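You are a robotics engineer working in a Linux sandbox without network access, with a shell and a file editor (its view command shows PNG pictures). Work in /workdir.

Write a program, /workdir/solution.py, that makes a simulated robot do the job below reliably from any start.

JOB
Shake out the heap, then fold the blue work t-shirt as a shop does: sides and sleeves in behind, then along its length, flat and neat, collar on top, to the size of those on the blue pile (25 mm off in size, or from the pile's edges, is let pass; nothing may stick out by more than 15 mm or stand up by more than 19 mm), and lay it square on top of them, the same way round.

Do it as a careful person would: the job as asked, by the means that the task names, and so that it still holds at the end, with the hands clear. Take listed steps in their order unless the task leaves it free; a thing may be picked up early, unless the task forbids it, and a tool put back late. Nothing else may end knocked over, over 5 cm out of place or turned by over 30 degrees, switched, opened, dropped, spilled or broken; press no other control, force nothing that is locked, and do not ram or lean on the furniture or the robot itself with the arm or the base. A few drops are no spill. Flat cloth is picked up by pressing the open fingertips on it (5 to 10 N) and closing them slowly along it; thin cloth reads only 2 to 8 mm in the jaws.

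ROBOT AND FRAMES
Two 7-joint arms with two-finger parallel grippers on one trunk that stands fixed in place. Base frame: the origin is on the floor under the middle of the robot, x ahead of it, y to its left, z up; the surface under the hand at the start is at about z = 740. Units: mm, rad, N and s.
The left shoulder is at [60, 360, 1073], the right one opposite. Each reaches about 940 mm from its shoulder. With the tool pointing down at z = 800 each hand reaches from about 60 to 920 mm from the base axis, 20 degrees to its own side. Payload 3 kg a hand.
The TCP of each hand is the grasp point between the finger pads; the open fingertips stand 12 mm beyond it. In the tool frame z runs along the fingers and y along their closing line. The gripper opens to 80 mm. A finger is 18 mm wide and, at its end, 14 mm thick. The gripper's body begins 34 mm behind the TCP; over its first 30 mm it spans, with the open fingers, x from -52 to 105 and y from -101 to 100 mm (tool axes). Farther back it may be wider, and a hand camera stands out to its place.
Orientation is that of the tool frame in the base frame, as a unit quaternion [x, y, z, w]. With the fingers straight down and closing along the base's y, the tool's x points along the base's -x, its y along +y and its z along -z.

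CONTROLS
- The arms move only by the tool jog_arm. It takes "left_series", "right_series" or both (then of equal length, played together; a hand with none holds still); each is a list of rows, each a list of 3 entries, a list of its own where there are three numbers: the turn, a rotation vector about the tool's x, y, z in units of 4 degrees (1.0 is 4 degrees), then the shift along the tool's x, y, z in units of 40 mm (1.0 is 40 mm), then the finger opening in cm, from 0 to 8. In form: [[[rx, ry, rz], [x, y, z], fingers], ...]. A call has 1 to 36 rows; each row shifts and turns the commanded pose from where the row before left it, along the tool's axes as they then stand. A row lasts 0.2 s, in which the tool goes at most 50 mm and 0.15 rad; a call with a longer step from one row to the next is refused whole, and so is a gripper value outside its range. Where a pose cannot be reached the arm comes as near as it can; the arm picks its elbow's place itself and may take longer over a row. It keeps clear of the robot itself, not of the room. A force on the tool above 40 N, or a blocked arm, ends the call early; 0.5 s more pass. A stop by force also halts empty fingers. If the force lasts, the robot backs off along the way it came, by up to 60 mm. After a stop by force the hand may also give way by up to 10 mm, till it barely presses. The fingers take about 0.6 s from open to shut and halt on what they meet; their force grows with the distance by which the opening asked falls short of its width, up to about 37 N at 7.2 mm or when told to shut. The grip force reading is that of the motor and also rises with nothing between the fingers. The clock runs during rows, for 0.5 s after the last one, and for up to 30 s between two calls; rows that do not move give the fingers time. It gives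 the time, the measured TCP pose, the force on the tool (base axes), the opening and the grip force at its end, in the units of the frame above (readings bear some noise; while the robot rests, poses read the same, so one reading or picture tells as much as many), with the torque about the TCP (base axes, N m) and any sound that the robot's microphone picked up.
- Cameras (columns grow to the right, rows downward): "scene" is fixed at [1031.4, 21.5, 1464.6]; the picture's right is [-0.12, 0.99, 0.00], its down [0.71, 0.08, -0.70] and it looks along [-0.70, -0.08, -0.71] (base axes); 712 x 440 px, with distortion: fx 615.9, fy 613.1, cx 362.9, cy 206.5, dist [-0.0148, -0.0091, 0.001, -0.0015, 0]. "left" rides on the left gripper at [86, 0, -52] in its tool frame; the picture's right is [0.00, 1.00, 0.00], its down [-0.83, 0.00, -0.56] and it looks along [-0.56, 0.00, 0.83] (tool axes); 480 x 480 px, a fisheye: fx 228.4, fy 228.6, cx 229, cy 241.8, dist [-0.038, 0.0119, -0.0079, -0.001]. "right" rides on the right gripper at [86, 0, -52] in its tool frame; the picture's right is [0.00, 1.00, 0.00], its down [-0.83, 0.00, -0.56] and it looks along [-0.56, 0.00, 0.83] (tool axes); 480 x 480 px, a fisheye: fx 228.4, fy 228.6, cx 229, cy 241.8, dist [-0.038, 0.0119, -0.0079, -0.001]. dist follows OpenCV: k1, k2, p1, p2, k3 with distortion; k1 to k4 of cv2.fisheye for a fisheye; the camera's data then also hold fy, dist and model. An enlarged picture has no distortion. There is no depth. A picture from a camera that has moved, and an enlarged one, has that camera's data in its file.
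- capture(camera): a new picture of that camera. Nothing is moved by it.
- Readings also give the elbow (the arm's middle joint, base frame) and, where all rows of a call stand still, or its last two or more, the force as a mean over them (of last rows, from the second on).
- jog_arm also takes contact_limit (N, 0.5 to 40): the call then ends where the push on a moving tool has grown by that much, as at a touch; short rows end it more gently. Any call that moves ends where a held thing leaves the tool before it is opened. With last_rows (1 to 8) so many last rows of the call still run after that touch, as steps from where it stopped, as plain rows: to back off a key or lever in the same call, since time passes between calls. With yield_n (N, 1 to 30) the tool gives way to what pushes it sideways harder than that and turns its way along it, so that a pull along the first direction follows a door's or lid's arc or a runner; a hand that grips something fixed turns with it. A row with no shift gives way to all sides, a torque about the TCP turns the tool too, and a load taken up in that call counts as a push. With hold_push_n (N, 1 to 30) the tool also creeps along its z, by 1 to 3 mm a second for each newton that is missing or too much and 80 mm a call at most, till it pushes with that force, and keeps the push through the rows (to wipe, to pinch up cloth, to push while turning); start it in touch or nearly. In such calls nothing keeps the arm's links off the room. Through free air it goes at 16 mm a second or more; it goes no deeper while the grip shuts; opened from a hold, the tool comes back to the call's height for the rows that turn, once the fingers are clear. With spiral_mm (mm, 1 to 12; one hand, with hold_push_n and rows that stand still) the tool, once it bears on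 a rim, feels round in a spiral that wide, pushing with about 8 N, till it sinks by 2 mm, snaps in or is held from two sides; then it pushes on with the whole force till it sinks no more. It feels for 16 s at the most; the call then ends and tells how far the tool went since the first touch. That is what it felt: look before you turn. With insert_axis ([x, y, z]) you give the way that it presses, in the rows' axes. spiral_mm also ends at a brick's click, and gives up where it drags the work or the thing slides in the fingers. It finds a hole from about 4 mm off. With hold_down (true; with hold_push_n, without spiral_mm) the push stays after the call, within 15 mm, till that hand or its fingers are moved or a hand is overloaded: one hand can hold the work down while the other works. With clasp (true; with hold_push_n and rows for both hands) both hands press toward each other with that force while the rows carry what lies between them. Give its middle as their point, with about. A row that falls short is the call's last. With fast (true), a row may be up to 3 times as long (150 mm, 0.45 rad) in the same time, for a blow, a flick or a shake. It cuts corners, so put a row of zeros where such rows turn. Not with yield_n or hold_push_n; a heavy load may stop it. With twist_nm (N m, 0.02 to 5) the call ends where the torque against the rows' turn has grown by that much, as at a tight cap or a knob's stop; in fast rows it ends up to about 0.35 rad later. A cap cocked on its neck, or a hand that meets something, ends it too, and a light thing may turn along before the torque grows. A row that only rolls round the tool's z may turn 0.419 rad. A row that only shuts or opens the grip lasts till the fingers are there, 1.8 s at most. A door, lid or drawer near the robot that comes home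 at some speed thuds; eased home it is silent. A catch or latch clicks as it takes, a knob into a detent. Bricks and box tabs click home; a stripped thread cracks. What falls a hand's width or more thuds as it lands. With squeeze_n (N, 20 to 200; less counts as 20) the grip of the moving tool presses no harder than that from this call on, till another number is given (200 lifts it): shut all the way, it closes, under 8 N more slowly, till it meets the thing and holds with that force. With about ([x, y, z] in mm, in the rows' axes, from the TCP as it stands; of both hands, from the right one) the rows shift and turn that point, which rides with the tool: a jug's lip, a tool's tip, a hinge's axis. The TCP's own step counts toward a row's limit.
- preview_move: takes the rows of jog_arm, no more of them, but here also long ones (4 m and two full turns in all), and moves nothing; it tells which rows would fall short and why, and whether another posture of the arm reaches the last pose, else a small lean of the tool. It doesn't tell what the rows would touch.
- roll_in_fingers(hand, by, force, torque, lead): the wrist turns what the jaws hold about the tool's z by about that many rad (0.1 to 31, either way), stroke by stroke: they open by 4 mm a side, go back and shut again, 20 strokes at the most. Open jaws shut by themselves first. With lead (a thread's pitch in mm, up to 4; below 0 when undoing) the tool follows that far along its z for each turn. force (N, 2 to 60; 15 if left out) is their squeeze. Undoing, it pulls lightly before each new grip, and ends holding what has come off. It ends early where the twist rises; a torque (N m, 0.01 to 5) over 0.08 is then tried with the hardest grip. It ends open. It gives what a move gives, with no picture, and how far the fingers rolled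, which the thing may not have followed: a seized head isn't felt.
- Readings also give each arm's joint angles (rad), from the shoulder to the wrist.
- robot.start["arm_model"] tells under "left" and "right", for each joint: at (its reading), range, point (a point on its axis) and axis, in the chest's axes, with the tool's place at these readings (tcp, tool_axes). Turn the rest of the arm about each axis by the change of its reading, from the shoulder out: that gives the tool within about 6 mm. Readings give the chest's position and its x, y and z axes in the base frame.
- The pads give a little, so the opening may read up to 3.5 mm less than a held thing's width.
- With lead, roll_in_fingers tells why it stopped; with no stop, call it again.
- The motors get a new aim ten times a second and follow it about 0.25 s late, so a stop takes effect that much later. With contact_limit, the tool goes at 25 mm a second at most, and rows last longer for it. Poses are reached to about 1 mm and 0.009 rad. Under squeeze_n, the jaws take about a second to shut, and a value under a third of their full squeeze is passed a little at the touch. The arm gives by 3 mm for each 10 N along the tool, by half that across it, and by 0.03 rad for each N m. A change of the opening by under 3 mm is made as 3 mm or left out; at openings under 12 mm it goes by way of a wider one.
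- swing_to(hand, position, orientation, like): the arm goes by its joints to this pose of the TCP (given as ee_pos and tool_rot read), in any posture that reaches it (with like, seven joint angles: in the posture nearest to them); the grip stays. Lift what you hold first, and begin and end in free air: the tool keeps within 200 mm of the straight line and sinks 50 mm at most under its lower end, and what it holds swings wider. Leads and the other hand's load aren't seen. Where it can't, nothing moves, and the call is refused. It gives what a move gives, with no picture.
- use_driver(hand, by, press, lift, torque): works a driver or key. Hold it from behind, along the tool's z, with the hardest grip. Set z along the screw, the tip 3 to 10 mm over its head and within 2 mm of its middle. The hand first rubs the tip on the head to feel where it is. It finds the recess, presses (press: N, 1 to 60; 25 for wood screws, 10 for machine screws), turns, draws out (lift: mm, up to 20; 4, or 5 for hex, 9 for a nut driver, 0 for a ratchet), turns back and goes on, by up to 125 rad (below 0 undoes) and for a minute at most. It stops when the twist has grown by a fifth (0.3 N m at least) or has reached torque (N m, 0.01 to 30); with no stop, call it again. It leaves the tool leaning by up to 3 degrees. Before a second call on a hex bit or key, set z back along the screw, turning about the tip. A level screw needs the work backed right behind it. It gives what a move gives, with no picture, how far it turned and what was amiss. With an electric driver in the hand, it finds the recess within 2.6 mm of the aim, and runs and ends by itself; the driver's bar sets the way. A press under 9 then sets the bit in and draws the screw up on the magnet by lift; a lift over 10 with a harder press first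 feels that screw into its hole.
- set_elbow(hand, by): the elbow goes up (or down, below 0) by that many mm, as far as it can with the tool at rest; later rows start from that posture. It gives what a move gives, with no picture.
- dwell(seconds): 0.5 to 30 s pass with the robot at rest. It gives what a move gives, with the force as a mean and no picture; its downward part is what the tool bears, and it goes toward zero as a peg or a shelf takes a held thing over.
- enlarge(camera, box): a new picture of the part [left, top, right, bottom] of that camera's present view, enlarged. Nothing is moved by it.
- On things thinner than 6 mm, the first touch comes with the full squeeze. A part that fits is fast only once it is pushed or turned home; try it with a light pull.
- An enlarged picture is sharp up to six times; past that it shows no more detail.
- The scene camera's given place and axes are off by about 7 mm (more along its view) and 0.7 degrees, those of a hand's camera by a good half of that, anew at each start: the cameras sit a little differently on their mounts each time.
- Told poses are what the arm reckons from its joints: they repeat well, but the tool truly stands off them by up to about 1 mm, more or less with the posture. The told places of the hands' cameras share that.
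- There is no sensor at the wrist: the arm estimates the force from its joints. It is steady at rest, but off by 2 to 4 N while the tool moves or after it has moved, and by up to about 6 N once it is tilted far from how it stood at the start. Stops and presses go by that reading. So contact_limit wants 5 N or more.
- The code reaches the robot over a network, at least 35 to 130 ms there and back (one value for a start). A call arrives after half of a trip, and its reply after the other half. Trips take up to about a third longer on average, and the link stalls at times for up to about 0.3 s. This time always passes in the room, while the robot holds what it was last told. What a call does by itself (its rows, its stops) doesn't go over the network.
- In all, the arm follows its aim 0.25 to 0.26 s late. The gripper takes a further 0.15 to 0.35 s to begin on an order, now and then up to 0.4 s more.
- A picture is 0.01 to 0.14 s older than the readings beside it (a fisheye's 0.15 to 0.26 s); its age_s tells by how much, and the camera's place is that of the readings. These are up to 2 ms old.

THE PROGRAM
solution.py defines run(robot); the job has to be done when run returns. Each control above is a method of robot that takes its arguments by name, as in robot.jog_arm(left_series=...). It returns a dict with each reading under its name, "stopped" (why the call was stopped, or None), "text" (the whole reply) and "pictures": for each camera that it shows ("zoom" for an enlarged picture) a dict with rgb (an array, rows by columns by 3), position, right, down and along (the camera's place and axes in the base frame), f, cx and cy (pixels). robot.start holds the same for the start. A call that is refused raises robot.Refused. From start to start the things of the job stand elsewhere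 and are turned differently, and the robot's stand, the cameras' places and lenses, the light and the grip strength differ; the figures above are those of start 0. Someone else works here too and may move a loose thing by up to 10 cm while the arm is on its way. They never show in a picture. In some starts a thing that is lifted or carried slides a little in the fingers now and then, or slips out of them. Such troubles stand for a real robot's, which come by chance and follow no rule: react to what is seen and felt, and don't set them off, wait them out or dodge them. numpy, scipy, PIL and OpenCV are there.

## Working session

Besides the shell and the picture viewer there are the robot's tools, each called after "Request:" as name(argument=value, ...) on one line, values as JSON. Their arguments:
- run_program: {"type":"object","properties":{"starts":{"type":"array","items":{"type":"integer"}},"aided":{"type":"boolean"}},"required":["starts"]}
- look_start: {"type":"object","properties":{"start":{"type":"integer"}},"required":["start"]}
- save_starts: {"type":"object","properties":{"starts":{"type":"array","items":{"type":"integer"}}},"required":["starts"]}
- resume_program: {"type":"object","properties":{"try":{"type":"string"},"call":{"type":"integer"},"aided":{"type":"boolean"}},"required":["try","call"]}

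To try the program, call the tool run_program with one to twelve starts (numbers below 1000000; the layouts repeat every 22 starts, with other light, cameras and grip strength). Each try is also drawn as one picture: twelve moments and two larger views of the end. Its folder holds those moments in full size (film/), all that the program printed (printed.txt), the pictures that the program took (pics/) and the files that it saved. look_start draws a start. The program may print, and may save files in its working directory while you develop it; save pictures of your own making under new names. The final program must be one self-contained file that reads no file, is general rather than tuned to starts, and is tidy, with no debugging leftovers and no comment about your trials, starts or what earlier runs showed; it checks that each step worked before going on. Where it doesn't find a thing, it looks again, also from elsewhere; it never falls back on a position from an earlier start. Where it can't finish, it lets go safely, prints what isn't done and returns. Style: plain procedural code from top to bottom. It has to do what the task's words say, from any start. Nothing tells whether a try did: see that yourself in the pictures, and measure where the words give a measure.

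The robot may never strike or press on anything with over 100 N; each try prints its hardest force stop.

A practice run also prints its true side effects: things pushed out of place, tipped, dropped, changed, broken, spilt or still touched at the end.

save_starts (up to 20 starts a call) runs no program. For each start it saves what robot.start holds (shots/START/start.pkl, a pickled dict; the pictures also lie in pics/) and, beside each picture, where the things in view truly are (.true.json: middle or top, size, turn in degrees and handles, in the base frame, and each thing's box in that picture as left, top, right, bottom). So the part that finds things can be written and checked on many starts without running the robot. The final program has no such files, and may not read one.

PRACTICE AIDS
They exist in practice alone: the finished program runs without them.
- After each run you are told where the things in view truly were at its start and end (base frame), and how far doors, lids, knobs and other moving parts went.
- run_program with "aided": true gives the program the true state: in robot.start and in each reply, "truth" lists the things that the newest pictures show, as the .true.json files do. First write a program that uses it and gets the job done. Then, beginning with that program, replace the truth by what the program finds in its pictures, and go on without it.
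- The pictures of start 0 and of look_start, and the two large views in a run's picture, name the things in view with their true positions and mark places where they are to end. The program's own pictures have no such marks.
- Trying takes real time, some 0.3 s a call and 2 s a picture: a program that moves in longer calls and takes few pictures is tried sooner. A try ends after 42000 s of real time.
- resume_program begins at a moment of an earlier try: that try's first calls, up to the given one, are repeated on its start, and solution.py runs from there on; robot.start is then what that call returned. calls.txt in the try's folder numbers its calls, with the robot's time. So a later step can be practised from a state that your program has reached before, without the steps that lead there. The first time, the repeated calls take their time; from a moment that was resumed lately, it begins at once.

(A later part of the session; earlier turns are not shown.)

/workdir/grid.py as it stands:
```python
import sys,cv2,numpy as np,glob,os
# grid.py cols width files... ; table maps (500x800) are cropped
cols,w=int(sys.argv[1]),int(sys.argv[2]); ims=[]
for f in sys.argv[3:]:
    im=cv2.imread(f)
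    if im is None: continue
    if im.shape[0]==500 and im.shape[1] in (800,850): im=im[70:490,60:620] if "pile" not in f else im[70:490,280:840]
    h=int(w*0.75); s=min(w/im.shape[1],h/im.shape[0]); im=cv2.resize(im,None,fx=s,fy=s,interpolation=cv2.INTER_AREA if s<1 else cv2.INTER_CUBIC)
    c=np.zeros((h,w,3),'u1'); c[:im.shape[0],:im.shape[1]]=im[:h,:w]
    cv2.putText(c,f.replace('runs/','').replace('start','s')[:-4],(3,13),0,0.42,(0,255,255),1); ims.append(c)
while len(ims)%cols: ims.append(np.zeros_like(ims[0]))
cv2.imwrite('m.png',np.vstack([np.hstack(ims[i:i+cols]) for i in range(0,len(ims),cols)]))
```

Request:
run_program(starts=[0,4,5,8,10,1], aided=true)

```text
start 0: the program ran to its end; ended at 47 s after 30 calls; force stops 0; side effects: tee shirt on the floor; picture: runs/019_start0/film.png
truly, at the start (base frame, mm): blue work t-shirt middle [649.0, -9.0, 784.0], its own corners (two of the hem, then the upper outer ends) [[631.0, 84.0, 744.0], [669.0, -18.0, 742.0], [513.0, 58.0, 752.0], [702.0, 65.0, 741.0]], the middle of its top edge [628.0, -123.0, 744.0], 12% lying open
truly, at the end (base frame, mm): blue work t-shirt middle [664.0, 346.0, 19.0], its own corners (two of the hem, then the upper outer ends) [[718.0, 188.0, 2.0], [608.0, 186.0, 13.0], [649.0, 494.0, 25.0], [793.0, 129.0, 6.0]], the middle of its top edge [750.0, 444.0, 20.0], 29% lying open

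start 4: the program ran to its end; ended at 47 s after 31 calls; force stops 1, the hardest at 40 N; side effects: tee shirt on the floor; picture: runs/019_start4/film.png
truly, at the start (base frame, mm): blue work t-shirt middle [607.0, -131.0, 784.0], its own corners (two of the hem, then the upper outer ends) [[598.0, -37.0, 744.0], [627.0, -142.0, 742.0], [478.0, -53.0, 752.0], [667.0, -62.0, 741.0]], the middle of its top edge [577.0, -243.0, 744.0], 12% lying open
truly, at the end (base frame, mm): blue work t-shirt middle [630.0, 236.0, 23.0], its own corners (two of the hem, then the upper outer ends) [[748.0, 29.0, 11.0], [577.0, 85.0, 2.0], [522.0, 170.0, 16.0], [661.0, 78.0, 15.0]], the middle of its top edge [659.0, 406.0, 12.0], 22% lying open

start 5: the program ran to its end; ended at 42 s after 29 calls; force stops 1, the hardest at 40 N; side effects: tee shirt on the floor; picture: runs/019_start5/film.png
truly, at the start (base frame, mm): blue work t-shirt middle [496.0, 8.0, 784.0], its own corners (two of the hem, then the upper outer ends) [[475.0, 101.0, 744.0], [517.0, 0.0, 742.0], [358.0, 71.0, 752.0], [547.0, 84.0, 741.0]], the middle of its top edge [479.0, -106.0, 744.0], 12% lying open
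truly, at the end (base frame, mm): blue work t-shirt middle [505.0, 389.0, 19.0], its own corners (two of the hem, then the upper outer ends) [[569.0, 232.0, 2.0], [459.0, 230.0, 23.0], [493.0, 654.0, 1.0], [644.0, 196.0, 1.0]], the middle of its top edge [566.0, 469.0, 2.0], 31% lying open

start 8: the program crashed; ended at 14 s after 13 calls; force stops 1, the hardest at 98 N; side effects: tee shirt on the floor; picture: runs/019_start8/film.png
truly, at the start (base frame, mm): blue work t-shirt middle [673.0, 89.0, 784.0], its own corners (two of the hem, then the upper outer ends) [[627.0, 173.0, 744.0], [695.0, 87.0, 742.0], [523.0, 111.0, 752.0], [701.0, 176.0, 741.0]], the middle of its top edge [689.0, -25.0, 744.0], 12% lying open
truly, at the end (base frame, mm): blue work t-shirt middle [644.0, 414.0, 20.0], its own corners (two of the hem, then the upper outer ends) [[665.0, 332.0, 1.0], [543.0, 309.0, 40.0], [660.0, 661.0, 43.0], [843.0, 228.0, 18.0]], the middle of its top edge [739.0, 446.0, 7.0], 25% lying open
Traceback (most recent call last):
  File "solution.py", line 1046, in run
    move(300,right=[(c[0]-40,min(state["left"]+60,290),8),(None,None,300)])
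    ~~~~^^^^^^^^^^^^^^^^^^^^^^^^^^^^^^^^^^^^^^^^^^^^^^^^^^^^^^^^^^^^^^^^^^^
  File "solution.py", line 186, in move
    play(route(speed, rest, **goals), fast=True)
    ~~~~^^^^^^^^^^^^^^^^^^^^^^^^^^^^^^^^^^^^^^^^
  File "solution.py", line 141, in play
    require(not problem, problem)
    ~~~~~~~^^^^^^^^^^^^^^^^^^^^^^
  File "solution.py", line 29, in require
    raise Setback(problem)
<run_path>.Setback: stopped in row 8 (right hand): the force on the tool passed its limit at 98 N (the readings are from after the stop); the commanded pose is now the measured one

start 10: the program ran to its end; ended at 50 s after 36 calls; force stops 1, the hardest at 40 N; side effects: tee shirt on the floor; picture: runs/019_start10/film.png
truly, at the start (base frame, mm): blue work t-shirt middle [624.0, 22.0, 784.0], its own corners (two of the hem, then the upper outer ends) [[612.0, 117.0, 744.0], [644.0, 12.0, 742.0], [493.0, 98.0, 752.0], [682.0, 93.0, 741.0]], the middle of its top edge [597.0, -90.0, 744.0], 12% lying open
truly, at the end (base frame, mm): blue work t-shirt middle [643.0, 282.0, 24.0], its own corners (two of the hem, then the upper outer ends) [[730.0, 74.0, 9.0], [591.0, 132.0, 4.0], [502.0, 243.0, 20.0], [647.0, 146.0, 33.0]], the middle of its top edge [664.0, 437.0, 4.0], 22% lying open

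start 1: the program ran to its end; ended at 49 s after 36 calls; force stops 1, the hardest at 45 N; side effects: tee shirt on the floor; picture: runs/019_start1/film.png
truly, at the start (base frame, mm): blue work t-shirt middle [536.0, 62.0, 784.0], its own corners (two of the hem, then the upper outer ends) [[516.0, 155.0, 744.0], [557.0, 54.0, 742.0], [398.0, 125.0, 752.0], [588.0, 139.0, 741.0]], the middle of its top edge [519.0, -52.0, 744.0], 12% lying open
truly, at the end (base frame, mm): blue work t-shirt middle [540.0, 338.0, 18.0], its own corners (two of the hem, then the upper outer ends) [[561.0, 184.0, 2.0], [463.0, 187.0, 15.0], [553.0, 599.0, 3.0], [702.0, 166.0, 3.0]], the middle of its top edge [601.0, 419.0, 2.0], 29% lying open
```

```bash
cd /workdir && for s in 0 4 5 10 1; do echo "=== $s"; cut -c1-330 runs/019_start$s/log.txt | sed 's/ own .*//' | tail -n +14; done
```

```text
=== 0
   jog t=25.2 rows=10 | l [743, 128, 757] err=[0, -1, 0] 0.3deg F=[0, 0, 1] w=44.9 q=[0.1, 1.0, 0.3, 1.4, -0.4, 0.8, -1.0] | r [830, -368, 757] err=[0, 1, 0] 0.2deg F=[-1, 0, 0] w=44.5 q=[-0.0, 1.2, 0.0, 1.0, -0.0, 0.9, -1.6] 
   jog t=29.3 rows=0 | l [743, 129, 752] err=[0, 0, -5] 0.3deg F=[-3, 0, 11] w=0.0 q=[0.1, 1.0, 0.3, 1.4, -0.4, 0.8, -1.0] | r [829, -368, 752] err=[-1, 1, -5] 0.2deg F=[-6, -1, 9] w=0.0 q=[-0.0, 1.2, 0.0, 1.0, -0.0, 0.9, -1.6] 
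[pinched] t=29.3 wall=127
   jog t=32.1 rows=11 | l [638, 130, 766] err=[1, 1, -4] 0.2deg F=[0, -1, 0] w=0.0 q=[0.1, 0.7, 0.3, 1.9, -0.4, 0.6, -0.9] | r [552, -369, 767] err=[1, 0, -3] 0.0deg F=[-1, -1, 0] w=0.0 q=[-0.1, 0.5, 0.0, 2.4, -0.1, 0.3, -1.5] 
   jog t=33.9 rows=4 | l [638, 130, 766] err=[1, 1, -4] 0.2deg F=[0, -1, 0] w=24.2 q=[0.1, 0.7, 0.3, 1.9, -0.4, 0.6, -0.9] | r [551, -369, 767] err=[1, 0, -3] 0.2deg F=[-2, -1, 0] w=24.2 q=[-0.1, 0.5, 0.0, 2.4, -0.1, 0.3, -1.5] 
   jog t=36.0 rows=4 | l [603, 131, 855] err=[0, 2, -5] 0.0deg F=[1, 0, 0] w=24.2 q=[-0.0, 0.5, 0.4, 2.1, -0.3, 0.7, -1.0] | r [518, -369, 857] err=[2, 0, -3] 0.2deg F=[-1, -1, 0] w=24.2 q=[-0.1, 0.1, 0.1, 2.5, -0.0, 0.5, -1.6] 
   jog t=38.3 rows=8 | l [651, -25, 1103] err=[-1, 0, 1] 0.5deg F=[1, 1, -1] w=80.0 q=[0.4, 0.7, 0.3, 1.0, -0.0, 1.6, 0.6] | r [652, -365, 1102] err=[0, 0, 0] 0.5deg F=[-1, -2, 0] w=80.0 q=[-0.0, 0.3, 0.0, 1.6, -0.0, 1.5, -0.0] 
[strip] t=38.3 wall=136 widths=[276.0, 276.0, 276.0, 276.0, 276.0, 276.0, 276.0, 276.0] length=678.0 crease=[390.0, -180.0] up=-90.0
   jog t=40.1 rows=4 | l [415, 129, 952] err=[-1, -2, 0] 0.6deg F=[-1, 1, -1] w=49.9 q=[0.3, -0.2, 0.3, 2.7, 0.2, 0.6, 0.4] 
   jog t=42.7 rows=9 | l [414, 132, 760] err=[-3, 1, 0] 0.5deg F=[-1, -1, 0] w=49.9 q=[0.3, 0.4, 0.2, 2.6, 0.1, 0.1, 0.4] | r [643, 132, 761] err=[3, 1, 1] 0.4deg F=[-1, -1, 0] w=49.9 q=[0.7, 1.2, 0.1, 1.0, -0.2, 1.1, 0.8] 
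   jog t=45.3 rows=0 | l [413, 130, 754] err=[-3, 0, -6] 0.4deg F=[-3, 2, 8] w=0.0 q=[0.3, 0.4, 0.2, 2.6, 0.1, 0.1, 0.4] | r [643, 133, 753] err=[3, 2, -7] 1.1deg F=[-3, 2, 8] w=0.0 q=[0.7, 1.2, 0.1, 1.0, -0.2, 1.0, 0.8] 
[pinched] t=45.3 wall=142
   jog t=47.2 rows=10 | l [415, 130, 775] err=[-1, -111, -361] 1.9deg F=[-1, 2, 1] w=0.0 q=[0.5, 0.3, 0.1, 2.6, 0.1, 0.2, 0.5] | r [640, 126, 786] err=[0, -114, -350] 27.7deg F=[-1, -1, 1] w=0.0 q=[0.5, 1.1, 0.2, 1.2, -0.3, 1.0, 0.8]  !! left hand out of reach, approached as far as the arm can: row 1 (row 1: the arm would meet t
!! SETBACK the left hand did not get to where it was sent
[end] t=47.2 wall=144 true=[]
=== 4
   jog t=26.1 rows=10 | l [705, 9, 758] err=[2, 0, 1] 0.4deg F=[-2, 0, 0] w=44.5 q=[0.3, 1.1, 0.3, 1.3, -0.4, 0.8, -0.9] | r [820, -489, 758] err=[0, 0, 1] 0.2deg F=[1, 0, -2] w=44.9 q=[-0.1, 1.2, -0.1, 1.0, 0.1, 0.9, -1.8] 
   jog t=28.7 rows=0 | l [704, 9, 753] err=[1, 0, -4] 0.3deg F=[-6, 1, 10] w=0.0 q=[0.3, 1.1, 0.3, 1.3, -0.4, 0.8, -0.9] | r [820, -489, 752] err=[0, 0, -4] 0.2deg F=[-4, 0, 9] w=0.0 q=[-0.1, 1.2, -0.1, 1.0, 0.1, 0.9, -1.8] 
[pinched] t=28.7 wall=151
   jog t=31.6 rows=12 | l [583, 9, 766] err=[0, 0, -4] 0.2deg F=[2, 0, 1] w=0.0 q=[0.2, 0.8, 0.3, 1.9, -0.4, 0.6, -0.7] | r [467, -490, 763] err=[0, -1, -7] 0.2deg F=[1, 0, 1] w=0.0 q=[-0.2, 0.4, -0.1, 2.6, 0.2, 0.2, -2.0] 
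   jog t=33.4 rows=4 | l [583, 9, 766] err=[0, 0, -4] 0.2deg F=[2, 0, 1] w=23.9 q=[0.2, 0.8, 0.3, 1.9, -0.4, 0.6, -0.7] | r [467, -490, 763] err=[0, -1, -7] 0.2deg F=[1, 0, 0] w=23.9 q=[-0.2, 0.4, -0.1, 2.6, 0.2, 0.2, -2.0] 
   jog t=35.5 rows=4 | l [548, 9, 855] err=[0, 0, -5] 0.2deg F=[0, 0, -1] w=23.9 q=[0.2, 0.5, 0.4, 2.0, -0.3, 0.7, -0.7] | r [432, -489, 852] err=[1, 0, -8] 0.0deg F=[-1, 0, -1] w=23.9 q=[-0.2, 0.0, -0.2, 2.7, 0.0, 0.4, -1.9] 
   jog t=37.9 rows=9 | l [608, -145, 1102] err=[1, 0, 0] 0.4deg F=[0, 1, 0] w=80.0 q=[0.6, 0.7, 0.3, 1.0, -0.0, 1.5, 0.8] | r [608, -484, 1103] err=[0, 1, 1] 0.2deg F=[0, 0, -1] w=80.0 q=[-0.1, 0.1, -0.1, 1.8, -0.0, 1.4, -0.2] 
[strip] t=37.9 wall=160 widths=[276.0, 276.0, 276.0, 276.0, 276.0, 276.0, 276.0, 276.0] length=678.0 crease=[350.0, -300.0] up=-90.0
   jog t=39.7 rows=4 | l [377, 11, 951] err=[1, 1, -1] 0.6deg F=[1, 0, 0] w=50.0 q=[0.5, -0.1, 0.3, 2.5, 0.2, 0.6, 0.7] 
   jog t=42.8 rows=9 | l [374, 10, 761] err=[-2, -1, 1] 0.3deg F=[-1, 1, 0] w=50.0 q=[0.6, 0.5, 0.2, 2.5, -0.1, 0.1, 0.8] | r [599, 10, 761] err=[-1, 0, 1] 0.2deg F=[1, 0, 0] w=50.0 q=[0.5, 0.8, 0.1, 1.7, -0.3, 0.7, 0.8] 
   jog t=44.4 rows=0 | l [375, 10, 756] err=[-1, -1, -4] 0.8deg F=[0, 1, 1] w=38.0 q=[0.6, 0.5, 0.2, 2.5, -0.1, 0.1, 0.9] | r [599, 10, 755] err=[-1, 0, -5] 1.0deg F=[-1, 0, 0] w=37.6 q=[0.5, 0.8, 0.1, 1.7, -0.3, 0.7, 0.8] !! stopped in row 4 (left hand): the force on the tool passed its limit at 40 N (the readings are from afte
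   jog t=46.1 rows=0 | l [374, 9, 754] err=[-1, -1, -2] 0.2deg F=[-3, 4, 10] w=0.0 q=[0.6, 0.5, 0.2, 2.5, -0.1, 0.1, 0.9] | r [599, 10, 753] err=[0, 0, -2] 0.3deg F=[-4, -4, 12] w=0.0 q=[0.5, 0.8, 0.1, 1.7, -0.3, 0.7, 0.8] 
[pinched] t=46.1 wall=167
   jog t=46.9 rows=10 | l [376, 9, 765] err=[0, -234, -317] 3.6deg F=[-1, 0, -1] w=0.0 q=[0.7, 0.4, 0.1, 2.5, -0.1, 0.2, 0.9] | r [600, 9, 786] err=[0, -234, -296] 15.6deg F=[1, -1, -1] w=0.0 q=[0.4, 0.7, 0.2, 1.8, -0.2, 0.6, 0.7]  !! left hand out of reach, approached as far as the arm can: row 1 (row 1: the arm would meet the 
!! SETBACK the left hand did not get to where it was sent
[end] t=46.9 wall=168 true=[]
=== 5
   jog t=23.8 rows=9 | l [654, 188, 757] err=[0, 0, 0] 0.2deg F=[-1, -1, 1] w=44.9 q=[0.0, 0.7, 0.3, 1.9, -0.3, 0.5, -1.1] | r [776, -311, 757] err=[0, 0, 0] 0.4deg F=[-2, 2, 2] w=44.9 q=[0.2, 1.0, -0.1, 1.4, 0.2, 0.8, -1.6] 
   jog t=26.2 rows=0 | l [653, 187, 752] err=[0, 0, -5] 0.0deg F=[1, 0, 0] w=0.0 q=[0.0, 0.8, 0.3, 1.9, -0.4, 0.5, -1.1] | r [776, -311, 752] err=[-1, -1, -5] 0.2deg F=[-6, 0, 5] w=1.4 q=[0.2, 1.0, -0.1, 1.4, 0.2, 0.8, -1.6] !! stopped in row 7 (right hand): the force on the tool passed its limit at 40 N (the readings are from a
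   jog t=27.5 rows=0 | l [653, 187, 752] err=[0, 0, 0] 0.2deg F=[-3, 3, 12] w=0.0 q=[0.0, 0.8, 0.3, 1.9, -0.4, 0.5, -1.1] | r [776, -311, 752] err=[0, 0, 0] 0.0deg F=[-8, 0, 10] w=0.0 q=[0.2, 1.0, -0.1, 1.4, 0.2, 0.8, -1.6] 
[pinched] t=27.5 wall=114
   jog t=30.7 rows=12 | l [544, 188, 765] err=[0, 0, -5] 0.0deg F=[-1, 0, 0] w=0.0 q=[0.0, 0.5, 0.3, 2.3, -0.4, 0.4, -1.0] | r [421, -310, 764] err=[1, 1, -6] 0.1deg F=[-2, 0, 0] w=0.0 q=[0.2, 0.3, -0.0, 2.8, 0.2, 0.1, -1.6] 
   jog t=32.5 rows=4 | l [544, 187, 766] err=[0, 0, -4] 0.0deg F=[-1, 0, 1] w=24.1 q=[0.0, 0.5, 0.3, 2.3, -0.4, 0.4, -1.0] | r [421, -310, 765] err=[1, 0, -5] 0.1deg F=[-1, 0, -1] w=24.1 q=[0.2, 0.3, -0.0, 2.8, 0.2, 0.1, -1.6] 
   jog t=34.0 rows=4 | l [508, 187, 854] err=[-1, 0, -6] 0.2deg F=[-1, 0, -1] w=24.1 q=[-0.1, 0.2, 0.4, 2.5, -0.2, 0.5, -1.1] | r [385, -311, 854] err=[0, 0, -6] 0.3deg F=[-2, 0, 0] w=24.1 q=[0.4, -0.1, -0.3, 2.9, -0.1, 0.4, -1.4] 
   jog t=36.2 rows=8 | l [561, 33, 1103] err=[0, 0, 1] 0.4deg F=[-1, 2, -2] w=79.9 q=[0.2, 0.3, 0.4, 1.6, 0.0, 1.4, 0.6] | r [562, -306, 1102] err=[1, 1, 0] 0.1deg F=[-1, 1, 0] w=79.9 q=[0.2, -0.0, -0.1, 2.0, 0.0, 1.4, 0.1] 
[strip] t=36.2 wall=123 widths=[276.0, 276.0, 276.0, 276.0, 276.0, 276.0, 276.0, 276.0] length=678.0 crease=[300.0, -122.0] up=-90.0
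   jog t=38.0 rows=4 | l [328, 187, 950] err=[1, -1, -2] 1.2deg F=[0, -1, 0] w=50.0 q=[0.2, -0.5, 0.3, 2.9, 0.4, 0.8, 0.2] 
   jog t=41.4 rows=9 | l [324, 190, 839] err=[-2, 1, 79] 6.8deg F=[-1, 0, 0] w=50.0 q=[0.2, -0.1, 0.4, 2.9, 0.3, 0.4, 0.3] | r [550, 187, 827] err=[0, -1, 67] 0.3deg F=[-1, 0, 0] w=49.6 q=[0.4, 1.1, 0.7, 1.2, -0.8, 1.2, 1.2]  !! left hand out of reach, approached as far as the arm can: row 6 (row 6: the arm would meet the other 
!! SETBACK the left hand did not get to where it was sent
[end] t=41.4 wall=126 true=[]
=== 10
   jog t=23.8 rows=9 | l [696, 81, 757] err=[0, 0, 0] 0.0deg F=[0, -2, -1] w=45.0 q=[0.1, 0.9, 0.4, 1.5, -0.4, 0.7, -0.9] | r [818, -417, 757] err=[-1, 0, 0] 0.2deg F=[1, -1, 0] w=45.0 q=[-0.1, 1.1, 0.0, 1.1, -0.0, 0.9, -1.6] 
   jog t=26.7 rows=0 | l [694, 81, 752] err=[-1, -1, -5] 0.2deg F=[-7, 1, 12] w=0.0 q=[0.1, 0.9, 0.3, 1.5, -0.4, 0.7, -0.9] | r [818, -417, 753] err=[-1, 0, -4] 0.2deg F=[-4, 0, 10] w=0.0 q=[-0.1, 1.1, 0.0, 1.1, -0.0, 0.9, -1.6] 
[pinched] t=26.7 wall=108
   jog t=29.7 rows=12 | l [578, 82, 765] err=[1, 1, -5] 0.2deg F=[0, 0, 0] w=0.0 q=[0.1, 0.7, 0.4, 2.0, -0.5, 0.5, -0.8] | r [454, -416, 764] err=[0, 1, -6] 0.2deg F=[0, 1, 0] w=0.0 q=[-0.2, 0.3, 0.0, 2.7, -0.0, 0.1, -1.7] 
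   jog t=31.5 rows=4 | l [579, 82, 765] err=[1, 0, -5] 0.2deg F=[0, 0, 0] w=24.1 q=[0.1, 0.7, 0.4, 2.0, -0.5, 0.5, -0.8] | r [454, -416, 765] err=[0, 1, -5] 0.4deg F=[0, 1, 0] w=24.1 q=[-0.2, 0.3, 0.0, 2.7, -0.0, 0.1, -1.7] 
   jog t=33.6 rows=4 | l [543, 83, 855] err=[1, 1, -5] 0.0deg F=[0, -1, -1] w=24.1 q=[0.0, 0.4, 0.5, 2.2, -0.3, 0.6, -0.8] | r [421, -415, 854] err=[2, 2, -6] 0.4deg F=[0, 1, 0] w=24.1 q=[-0.2, -0.1, 0.1, 2.8, 0.0, 0.4, -1.7] 
   jog t=36.5 rows=8 | l [601, -73, 1102] err=[0, 0, 0] 0.2deg F=[1, 0, -2] w=79.9 q=[0.4, 0.6, 0.3, 1.1, -0.1, 1.6, 0.7] | r [599, -413, 1102] err=[-1, 0, 0] 0.1deg F=[1, 0, 0] w=79.9 q=[-0.3, 0.1, 0.2, 1.8, -0.0, 1.4, -0.1] 
[strip] t=36.5 wall=117 widths=[276.0, 276.0, 276.0, 276.0, 276.0, 276.0, 276.0, 276.0] length=678.0 crease=[342.0, -228.0] up=-90.0
   jog t=38.3 rows=4 | l [368, 82, 952] err=[0, 0, 0] 0.8deg F=[2, -1, 0] w=50.0 q=[0.4, -0.3, 0.4, 2.7, 0.3, 0.6, 0.5] 
   jog t=40.7 rows=9 | l [367, 84, 759] err=[-1, 1, -1] 0.5deg F=[0, 1, 0] w=50.0 q=[0.5, 0.4, 0.2, 2.7, -0.0, 0.0, 0.7] | r [593, 82, 759] err=[1, -1, -1] 0.2deg F=[0, 0, 0] w=50.0 q=[0.5, 0.9, 0.3, 1.5, -0.4, 0.8, 0.9] 
   jog t=42.2 rows=0 | l [367, 82, 755] err=[-1, 0, -5] 0.8deg F=[1, -3, 1] w=36.0 q=[0.5, 0.4, 0.2, 2.7, -0.0, 0.0, 0.7] | r [592, 83, 755] err=[0, 1, -5] 0.5deg F=[2, 0, -1] w=25.6 q=[0.5, 0.9, 0.3, 1.5, -0.4, 0.8, 0.9] !! stopped in row 5 (left hand): the force on the tool passed its limit at 40 N (the readings are from after
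   jog t=44.0 rows=0 | l [367, 82, 753] err=[0, 1, -2] 0.3deg F=[0, 1, 12] w=0.0 q=[0.5, 0.4, 0.2, 2.7, -0.0, 0.0, 0.7] | r [592, 83, 754] err=[0, -1, -2] 0.3deg F=[-3, -2, 11] w=0.0 q=[0.5, 0.9, 0.3, 1.5, -0.4, 0.8, 0.9] 
[pinched] t=44.0 wall=124
   jog t=46.7 rows=10 | l [369, 272, 1078] err=[1, 2, -4] 0.3deg F=[0, -3, 0] w=0.0 q=[0.4, -0.7, -0.1, 2.7, -0.1, 1.2, 0.3] | r [593, 272, 1076] err=[1, 2, -6] 0.4deg F=[-1, 0, 1] w=0.0 q=[0.7, 0.8, 0.4, 1.0, -0.3, 1.1, 1.0] 
[drawn] t=46.7 wall=127 short=0.0 y=270.0 height=330.0
   jog t=48.9 rows=7 | l [368, 60, 941] err=[0, 0, -1] 0.3deg F=[1, -1, 0] w=0.0 q=[0.6, -0.1, 0.2, 2.6, 0.1, 0.7, 0.7] | r [594, 59, 942] err=[1, -1, 0] 0.6deg F=[0, 0, -1] w=0.0 q=[0.3, 0.6, 0.4, 1.7, -0.3, 1.0, 0.8] 
[aim] t=48.9 wall=130 near=[343.5, -115.0] far=[616.5, -115.0] top=-170.0
   jog t=50.0 rows=8 | l [368, 34, 915] err=[0, 108, 139] 11.2deg F=[0, 0, 1] w=0.0 q=[0.6, -0.0, 0.3, 2.5, -0.0, 0.6, 0.8] | r [591, 18, 896] err=[-1, 92, 120] 9.7deg F=[-1, 0, 0] w=0.0 q=[0.3, 0.5, 0.4, 1.8, -0.2, 0.8, 0.7]  !! left hand out of reach, approached as far as the arm can: row 2 (row 2: the arm would meet the other
!! SETBACK the left hand did not get to where it was sent
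[end] t=50.0 wall=131 true=[]
=== 1
   jog t=23.3 rows=9 | l [653, 109, 757] err=[0, 2, 0] 0.2deg F=[0, 1, -2] w=45.0 q=[0.1, 0.8, 0.3, 1.8, -0.4, 0.6, -0.9] | r [778, -394, 758] err=[1, -3, 1] 0.4deg F=[1, -1, 1] w=45.3 q=[-0.0, 1.0, -0.1, 1.4, 0.1, 0.8, -1.6] 
   jog t=25.9 rows=0 | l [653, 108, 752] err=[-1, 1, -5] 0.2deg F=[-2, 4, 10] w=0.0 q=[0.1, 0.8, 0.3, 1.8, -0.4, 0.6, -0.9] | r [777, -393, 752] err=[0, -3, -6] 0.2deg F=[-2, 0, 11] w=0.0 q=[-0.0, 1.0, -0.0, 1.4, 0.1, 0.8, -1.6] 
[pinched] t=25.9 wall=105
   jog t=28.9 rows=12 | l [543, 108, 765] err=[0, 0, -5] 0.2deg F=[0, -1, -2] w=0.0 q=[0.1, 0.6, 0.3, 2.2, -0.4, 0.4, -0.8] | r [419, -391, 766] err=[-1, 0, -4] 0.7deg F=[0, 0, 1] w=0.0 q=[-0.0, 0.3, -0.0, 2.8, 0.0, 0.1, -1.6] 
   jog t=30.9 rows=4 | l [544, 108, 766] err=[0, 0, -4] 0.2deg F=[0, 0, -1] w=23.9 q=[0.1, 0.6, 0.3, 2.2, -0.4, 0.4, -0.8] | r [419, -391, 766] err=[0, 0, -4] 0.6deg F=[0, 0, 0] w=23.9 q=[-0.0, 0.3, -0.0, 2.8, 0.0, 0.1, -1.6] 
   jog t=32.4 rows=4 | l [509, 107, 855] err=[1, 0, -5] 0.3deg F=[2, -1, 0] w=23.9 q=[0.0, 0.3, 0.5, 2.3, -0.3, 0.5, -0.9] | r [384, -390, 855] err=[-1, 1, -5] 0.3deg F=[1, 1, 0] w=23.9 q=[-0.0, -0.1, -0.1, 2.9, -0.0, 0.4, -1.6] 
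   jog t=34.6 rows=8 | l [559, -46, 1103] err=[-1, 1, 1] 0.3deg F=[3, -1, -2] w=80.0 q=[0.3, 0.4, 0.4, 1.4, -0.0, 1.5, 0.7] | r [560, -386, 1103] err=[-1, 1, 1] 0.4deg F=[1, 0, 2] w=80.0 q=[-0.1, -0.0, 0.1, 2.0, -0.0, 1.4, -0.0] 
[strip] t=34.6 wall=113 widths=[276.0, 276.0, 276.0, 276.0, 276.0, 276.0, 276.0, 276.0] length=678.0 crease=[300.0, -202.0] up=-90.0
   jog t=36.3 rows=4 | l [328, 108, 953] err=[2, 0, 1] 0.4deg F=[1, -2, 1] w=49.6 q=[0.4, -0.4, 0.4, 2.8, 0.4, 0.7, 0.4] 
   jog t=38.9 rows=9 | l [324, 109, 759] err=[-2, 1, -1] 0.5deg F=[-1, 0, -3] w=49.6 q=[0.5, 0.3, 0.3, 2.8, 0.1, -0.1, 0.6] | r [552, 109, 762] err=[2, 1, 2] 0.4deg F=[1, -1, 0] w=49.9 q=[0.6, 0.9, 0.2, 1.6, -0.4, 0.8, 1.0] 
   jog t=40.7 rows=0 | l [324, 110, 755] err=[-2, 2, -5] 1.3deg F=[1, 0, -2] w=38.1 q=[0.5, 0.4, 0.2, 2.8, 0.1, -0.1, 0.6] | r [552, 110, 754] err=[2, 2, -6] 1.1deg F=[0, 0, 3] w=37.5 q=[0.6, 0.9, 0.2, 1.6, -0.4, 0.8, 1.0] !! stopped in row 4 (left hand): the force on the tool passed its limit at 45 N (the readings are from afte
   jog t=42.3 rows=0 | l [324, 109, 753] err=[0, -1, -2] 0.3deg F=[-3, 3, 13] w=0.0 q=[0.6, 0.4, 0.2, 2.8, 0.1, -0.1, 0.6] | r [552, 109, 752] err=[0, -1, -2] 0.1deg F=[-3, -1, 7] w=0.0 q=[0.6, 0.9, 0.2, 1.6, -0.4, 0.8, 1.0] 
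[pinched] t=42.3 wall=119
   jog t=45.1 rows=10 | l [327, 277, 1076] err=[1, 2, -6] 0.6deg F=[1, -1, -2] w=0.0 q=[0.5, -0.9, -0.2, 2.8, -0.2, 1.2, 0.4] | r [550, 276, 1079] err=[0, 1, -3] 0.4deg F=[1, 0, 1] w=0.0 q=[0.7, 0.8, 0.3, 1.0, -0.3, 1.2, 1.0] 
[drawn] t=45.1 wall=122 short=-1.0 y=275.0 height=330.0
   jog t=47.4 rows=7 | l [327, 65, 942] err=[1, -1, 0] 0.3deg F=[1, 1, -1] w=0.0 q=[0.8, -0.2, 0.1, 2.7, 0.0, 0.7, 0.8] | r [550, 66, 941] err=[0, 0, -1] 0.5deg F=[0, 0, 0] w=0.0 q=[0.4, 0.5, 0.3, 1.8, -0.2, 0.9, 0.8] 
[aim] t=47.4 wall=126 near=[301.5, -109.0] far=[574.5, -109.0] top=-164.0
   jog t=48.6 rows=8 | l [327, 34, 906] err=[1, 101, 130] 10.4deg F=[0, 0, -1] w=0.0 q=[0.8, -0.1, 0.1, 2.6, -0.0, 0.6, 0.9] | r [550, 25, 895] err=[0, 92, 119] 9.8deg F=[-1, 0, 1] w=0.0 q=[0.3, 0.5, 0.3, 2.0, -0.2, 0.7, 0.8]  !! left hand out of reach, approached as far as the arm can: row 2 (row 2: the arm would meet the other
!! SETBACK the left hand did not get to where it was sent
[end] t=48.6 wall=127 true=[]
```

```bash
cd /workdir && grep -h "out of reach" runs/019_start*/log.txt | sed 's/.*!! left hand out/left hand out/' | cut -c1-700; python3 grid.py 3 620 runs/019_start0/film/$(ls runs/019_start0/film | tail -1) runs/019_start4/film/$(ls runs/019_start4/film | tail -1) runs/019_start5/film/$(ls runs/019_start5/film | tail -1) runs/019_start10/film/$(ls runs/019_start10/film | tail -1) runs/019_start1/film/$(ls runs/019_start1/film | tail -1); ls runs/019_start0/film
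```

```text
left hand out of reach, approached as far as the arm can: row 1 (row 1: the arm would meet the other arm; short by 13.0 mm and 0.035 rad)
left hand out of reach, approached as far as the arm can: row 2 (row 2: the arm would meet the other arm; short by 14.0 mm and 0.017 rad)
left hand out of reach, approached as far as the arm can: row 2 (row 2: the arm would meet the other arm; short by 25.0 mm and 0.017 rad)
left hand out of reach, approached as far as the arm can: row 1 (row 1: the arm would meet the other arm; short by 23.0 mm and 0.052 rad)
left hand out of reach, approached as far as the arm can: row 6 (row 6: the arm would meet the other arm; short by 12.0 mm and 0.0 rad)
00_0s.png
01_7s.png
02_7s.png
03_15s.png
04_22s.png
05_22s.png
06_29s.png
07_29s.png
08_36s.png
09_43s.png
10_43s.png
11_47s.png
```

View /workdir/runs/019_start10/film.png

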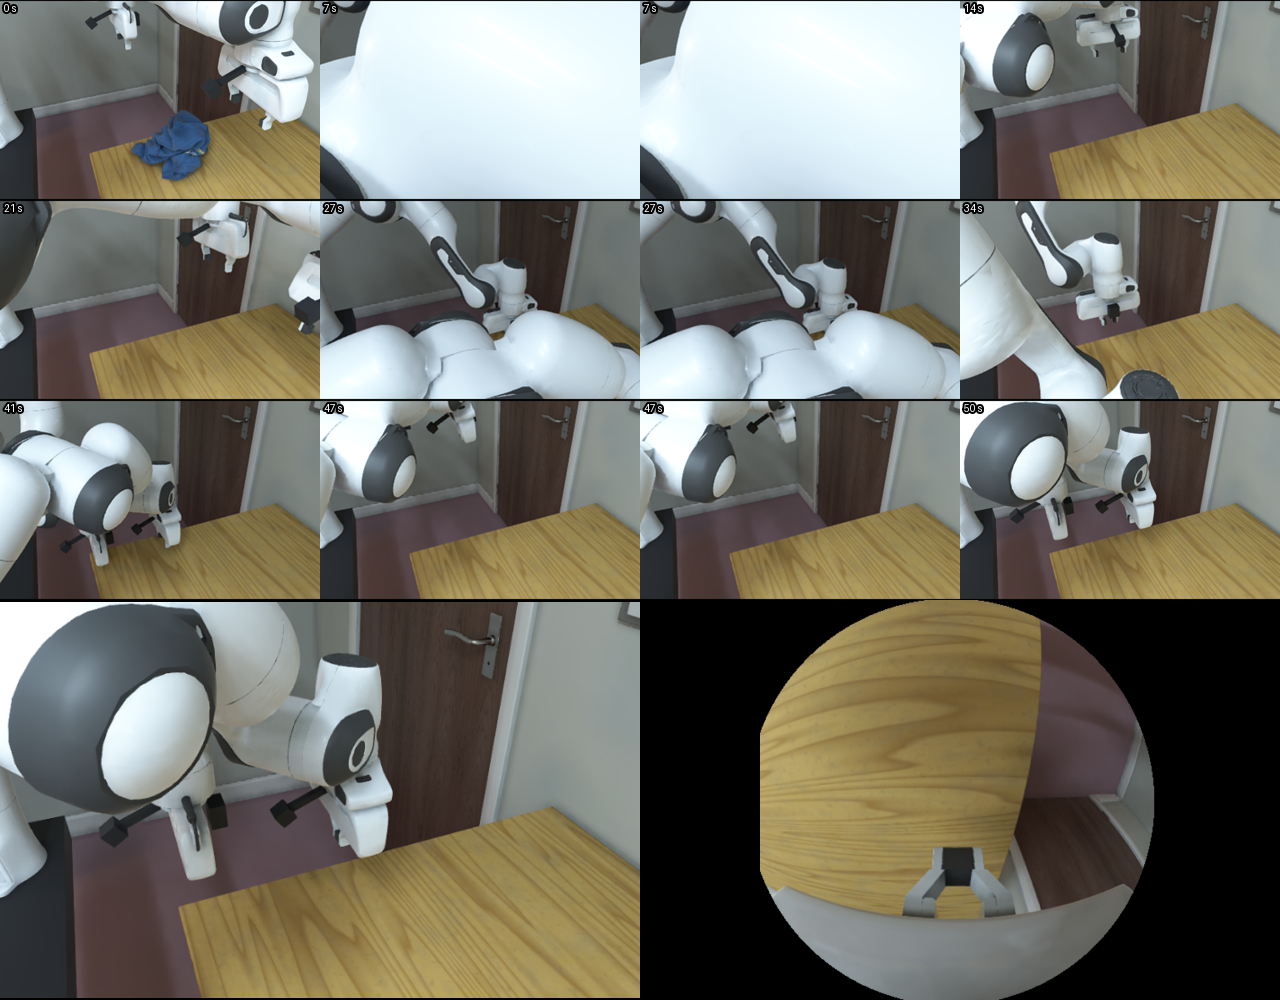

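```bash
cd /workdir && ls old/src017 old/src011 && cat old/src017/d_fold.py | sed -n 1,200p; cat kin.py
```

```text
old/src011:
a_core.py
b_survey.py
c_unfold.py
d_fold.py
z_dbg.py

old/src017:
a_core.py
b_survey.py
c_unfold.py
d_fold.py
z_dbg.py


# ---------------------------------------------------------------- folding

WIDTH = 277.0


def crease_of(rim):
    """The near edge of the shirt: a point on it and the way to the collar."""
    low, high = rim[:, 1].min() + 60, rim[:, 1].max() - 70
    near = [rim[np.abs(rim[:, 1] - y) < 5] for y in np.arange(low, high, 10)]
    point, up = fit_line(np.array([p[np.argmin(p[:, 0])] for p in near if len(p)]))
    return point, up * np.sign(up[1])


def fold_far_side(middle):
    """Folds the far side and its sleeve over the back of the shirt, which lies face down."""
    view, rim = look_along(middle)
    fit, miss = fit_side(rim, 1, 90, 30)
    crease, up = crease_of(rim)
    out = turned(up, -90)
    corner = hem_corner(rim, up) + 14 * (up - out)
    inset = 22
    while True:
        sleeve = on_table(fit, vec(330, 468) - inset * unit((114, -84)))
        if np.linalg.norm(sleeve - SHOULDER["left"][:2]) < 865 or inset > 90:
            break
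        inset += 4
    radial = heading(sleeve - SHOULDER["left"][:2])
    yaw = radial if np.linalg.norm(sleeve - SHOULDER["left"][:2]) > 775 or DBG["radial"] else heading(up) - 180
    dbg_img("facedown", view, None, [sleeve, corner, crease], [on_table(fit, side_points(1))]); dbg("facedown", fit=fit, miss=miss, inset=inset, yaw=yaw, hemwidth=(corner - crease) @ out + 14, armpit=(on_table(fit, SIDE[6]) - crease) @ out)
    pinch(45, 2, left=(sleeve, yaw), right=(corner, heading(up) - 180))
    goals = {}
    for hand, spot in (("left", sleeve), ("right", corner)):
        flap = max((spot - crease) @ out - WIDTH, 20)
        line = spot - flap * out
        goals[hand] = [(*(line + along * flap * out), height, None, pitch) for along, height, pitch in
                       ((0.6, 0.55 * flap, 0), (0, 0.85 * flap, 0), (-0.6, 0.55 * flap + 5, -20), (-1, 18, -25))]
        if hand == "right" or yaw < -60:
            goals[hand] = [g[:3] for g in goals[hand]]
    move(220, **goals)
    let_go(24, left=-25 * out, right=-20 * out)
    return crease + WIDTH / 2 * out


def fold_length(middle):
    """Takes the strip by its shoulders, turns it collar to the robot and lays it down folded over."""
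    view, rim = look_along(middle)
    crease, up = crease_of(rim)
    out = turned(up, -90)
    across, along = (rim - crease) @ out, (rim - crease) @ up
    widths = [across[np.abs(along - a) < 8].max() for a in np.linspace(along.min() + 30, along.max() - 60, 7)]
    spots = []
    for side in (widths[-1] - 24, 24):
        top = along[np.abs(across - side) < 6].max()
        spots.append(crease + side * out + (top - 16) * up)
    span = np.linalg.norm(spots[0] - spots[1])
    hang = (spots[0] + spots[1] - 2 * crease) @ up / 2 - along.min()
    dbg_img("strip", view, None, spots); dbg("strip", widths=np.array(widths), span=span, hang=hang, length=np.ptp(along))
    yaw = heading(out)
    pinch(50, 4, left=(spots[0], yaw - 180), right=(spots[1], yaw))
    start = (spots[0] + spots[1]) / 2
    fold, y = max(state["near"] + 60, 350), min(state["left"] - 165, 60)

    def through(speed, rest, after, *stations):
        return route(speed, rest, after, **{
            hand: [(*(vec(x, y) + turned([side * span / 2, 0], turn)), height, turn - 90 - 90 * side)
                   for x, y, height, turn in stations] for hand, side in (("left", 1), ("right", -1))})

    rows = through(300, 0, None, (start[0] + 20, start[1] - 90, 200, 15), (start[0] + 70, y - 40, 450, 50),
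                   (fold + 290, y, hang + 25, 90))
    play(through(300, 3, rows, (fold + 320, y, hang + 15, 90)), fast=True)
    dbg("hanging", "scene")
    rows = through(220, 1, None, (fold + 300, y, hang - 5, 90), (fold - 50, y, hang - 320, 90))
    play(through(220, 0, rows, (fold + 60, y, hang - 345, 90), (fold + 305, y, 30, 90)), fast=True)
    let_go(24, left=(25, 0), right=(25, 0))
    return vec(fold + 170, y)
import pickle, numpy as np
from scipy.spatial.transform import Rotation as Rot
from lib0 import down
ST=pickle.load(open('/workdir/shots/0/start.pkl','rb')); AM=ST['arm_model']
def rod(a,t):
    K=np.array([[0,-a[2],a[1]],[a[2],0,-a[0]],[-a[1],a[0],0]]); return np.eye(3)+np.sin(t)*K+(1-np.cos(t))*K@K
def fk(h,q):
    m=AM[h]; R=np.eye(3); t=np.array([0,0,1073.]); pts=[];axs=[]
    for a,p,d in zip(np.array(m['axis']),np.array(m['point']),np.asarray(q)-m['at']):
        a=a/np.linalg.norm(a)
        pts.append(R@p+t); axs.append(R@a); Q=rod(a,d); t=t+R@(p-Q@p); R=R@Q
    return R@m['tcp']+t, R@np.array(m['tool_axes']).T, np.array(pts), np.array(axs)
def ik(h,p,R,q,it=40):
    q=np.array(q,float); rng=np.array(AM[h]['range']); R=R.as_matrix(); q0=np.array([0.1,0,0.1,2,0,1.1,0.2])
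    for i in range(it):
        t,Q,pts,axs=fk(h,q)
        e=np.r_[(np.asarray(p)-t)/300,Rot.from_matrix(R@Q.T).as_rotvec()]
        if np.abs(e).max()<1e-3 and i>2: break
        J=np.vstack([np.cross(axs,t-pts).T/300,axs.T])
        free=np.ones(7)
        for _ in range(2):
            Jf=J*free; Ji=Jf.T@np.linalg.inv(Jf@Jf.T+1e-3*np.eye(6))
            mid=rng.mean(1); g=-0.05*((q-mid)/(rng[:,1]-mid))**5
            dq=Ji@e+(np.eye(7)-Ji@Jf)@(g*free)
            free=free*~(((q<=rng[:,0])&(dq<0))|((q>=rng[:,1])&(dq>0)))
        q=np.clip(q+dq*min(1,0.3/np.abs(dq).max()),rng[:,0],rng[:,1])
    return q,np.linalg.norm(e[:3])*300,np.degrees(np.linalg.norm(e[3:]))
def track(h,goals,q=None,verbose=True):
    from lib0 import line
    q=np.array(AM[h]['at']) if q is None else q; out=[]
    for p,R in goals:
        t,Q,_,_=fk(h,q); Q=Rot.from_matrix(Q); worst=0
        n=int(max(np.linalg.norm(t-p)/80,(Q.inv()*R).magnitude()/0.25))+1
        for a,b,_ in line(t,Q,p,R,0,n):
            q,e,r=ik(h,a,b,q,15); worst=max(worst,e+3*r)
        q,e,r=ik(h,p,R,q)
        out.append((e,r,worst))
        if verbose: print(h,np.round(p),'err',round(e,1),round(r,1),'worst',round(worst),np.round(q,2),'elbow',np.round(fk(h,q)[2][3]))
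    return q,out
```

```bash
cd /workdir && ls runs | tr '\n' ' '; grep -l "meet the other" runs/*/log.txt; grep -h "meet the other" runs/0{0*,1[0-8]}_*/log.txt | cut -c1-520
```

```text
004_start0 005_start0 005_start22 005_start44 006_start0 006_start1 006_start10 006_start11 006_start2 006_start3 006_start4 006_start5 006_start6 006_start7 006_start8 006_start9 007_start0 007_start1 007_start2 007_start3 007_start5 007_start6 008_start7 009_start0 009_start1 009_start2 009_start3 009_start5 009_start6 010_start0 010_start1 010_start3 010_start4 010_start5 010_start8 011_start0 011_start1 011_start2 011_start3 011_start5 011_start6 012_start3 013_start3 014_start3 015_start3 016_start3 017_start0 017_start1 017_start10 017_start11 017_start2 017_start3 017_start4 017_start5 017_start6 017_start7 017_start8 017_start9 018_start0 018_start10 018_start4 018_start5 018_start7 018_start8 019_start0 019_start1 019_start10 019_start4 019_start5 019_start8 runs/011_start3/log.txt
runs/019_start0/log.txt
runs/019_start1/log.txt
runs/019_start10/log.txt
runs/019_start4/log.txt
runs/019_start5/log.txt
   jog t=125.8 rows=13 | l [547, 161, 849] err=[3, -13, 73] 14.8deg F=[0, -1, 1] w=52.8 q=[-0.8, 0.7, 1.1, 2.2, -1.0, 0.8, -1.8] | r [372, 105, 862] err=[32, -65, 86] 1.6deg F=[1, 1, 1] w=52.8 q=[1.2, 0.4, -0.2, 2.2, 0.2, 0.6, 0.8]  !! right hand out of reach, approached as far as the arm can: row 11 (row 11: the arm would meet the other arm; short by 31.0 mm and 0.017 rad)
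```

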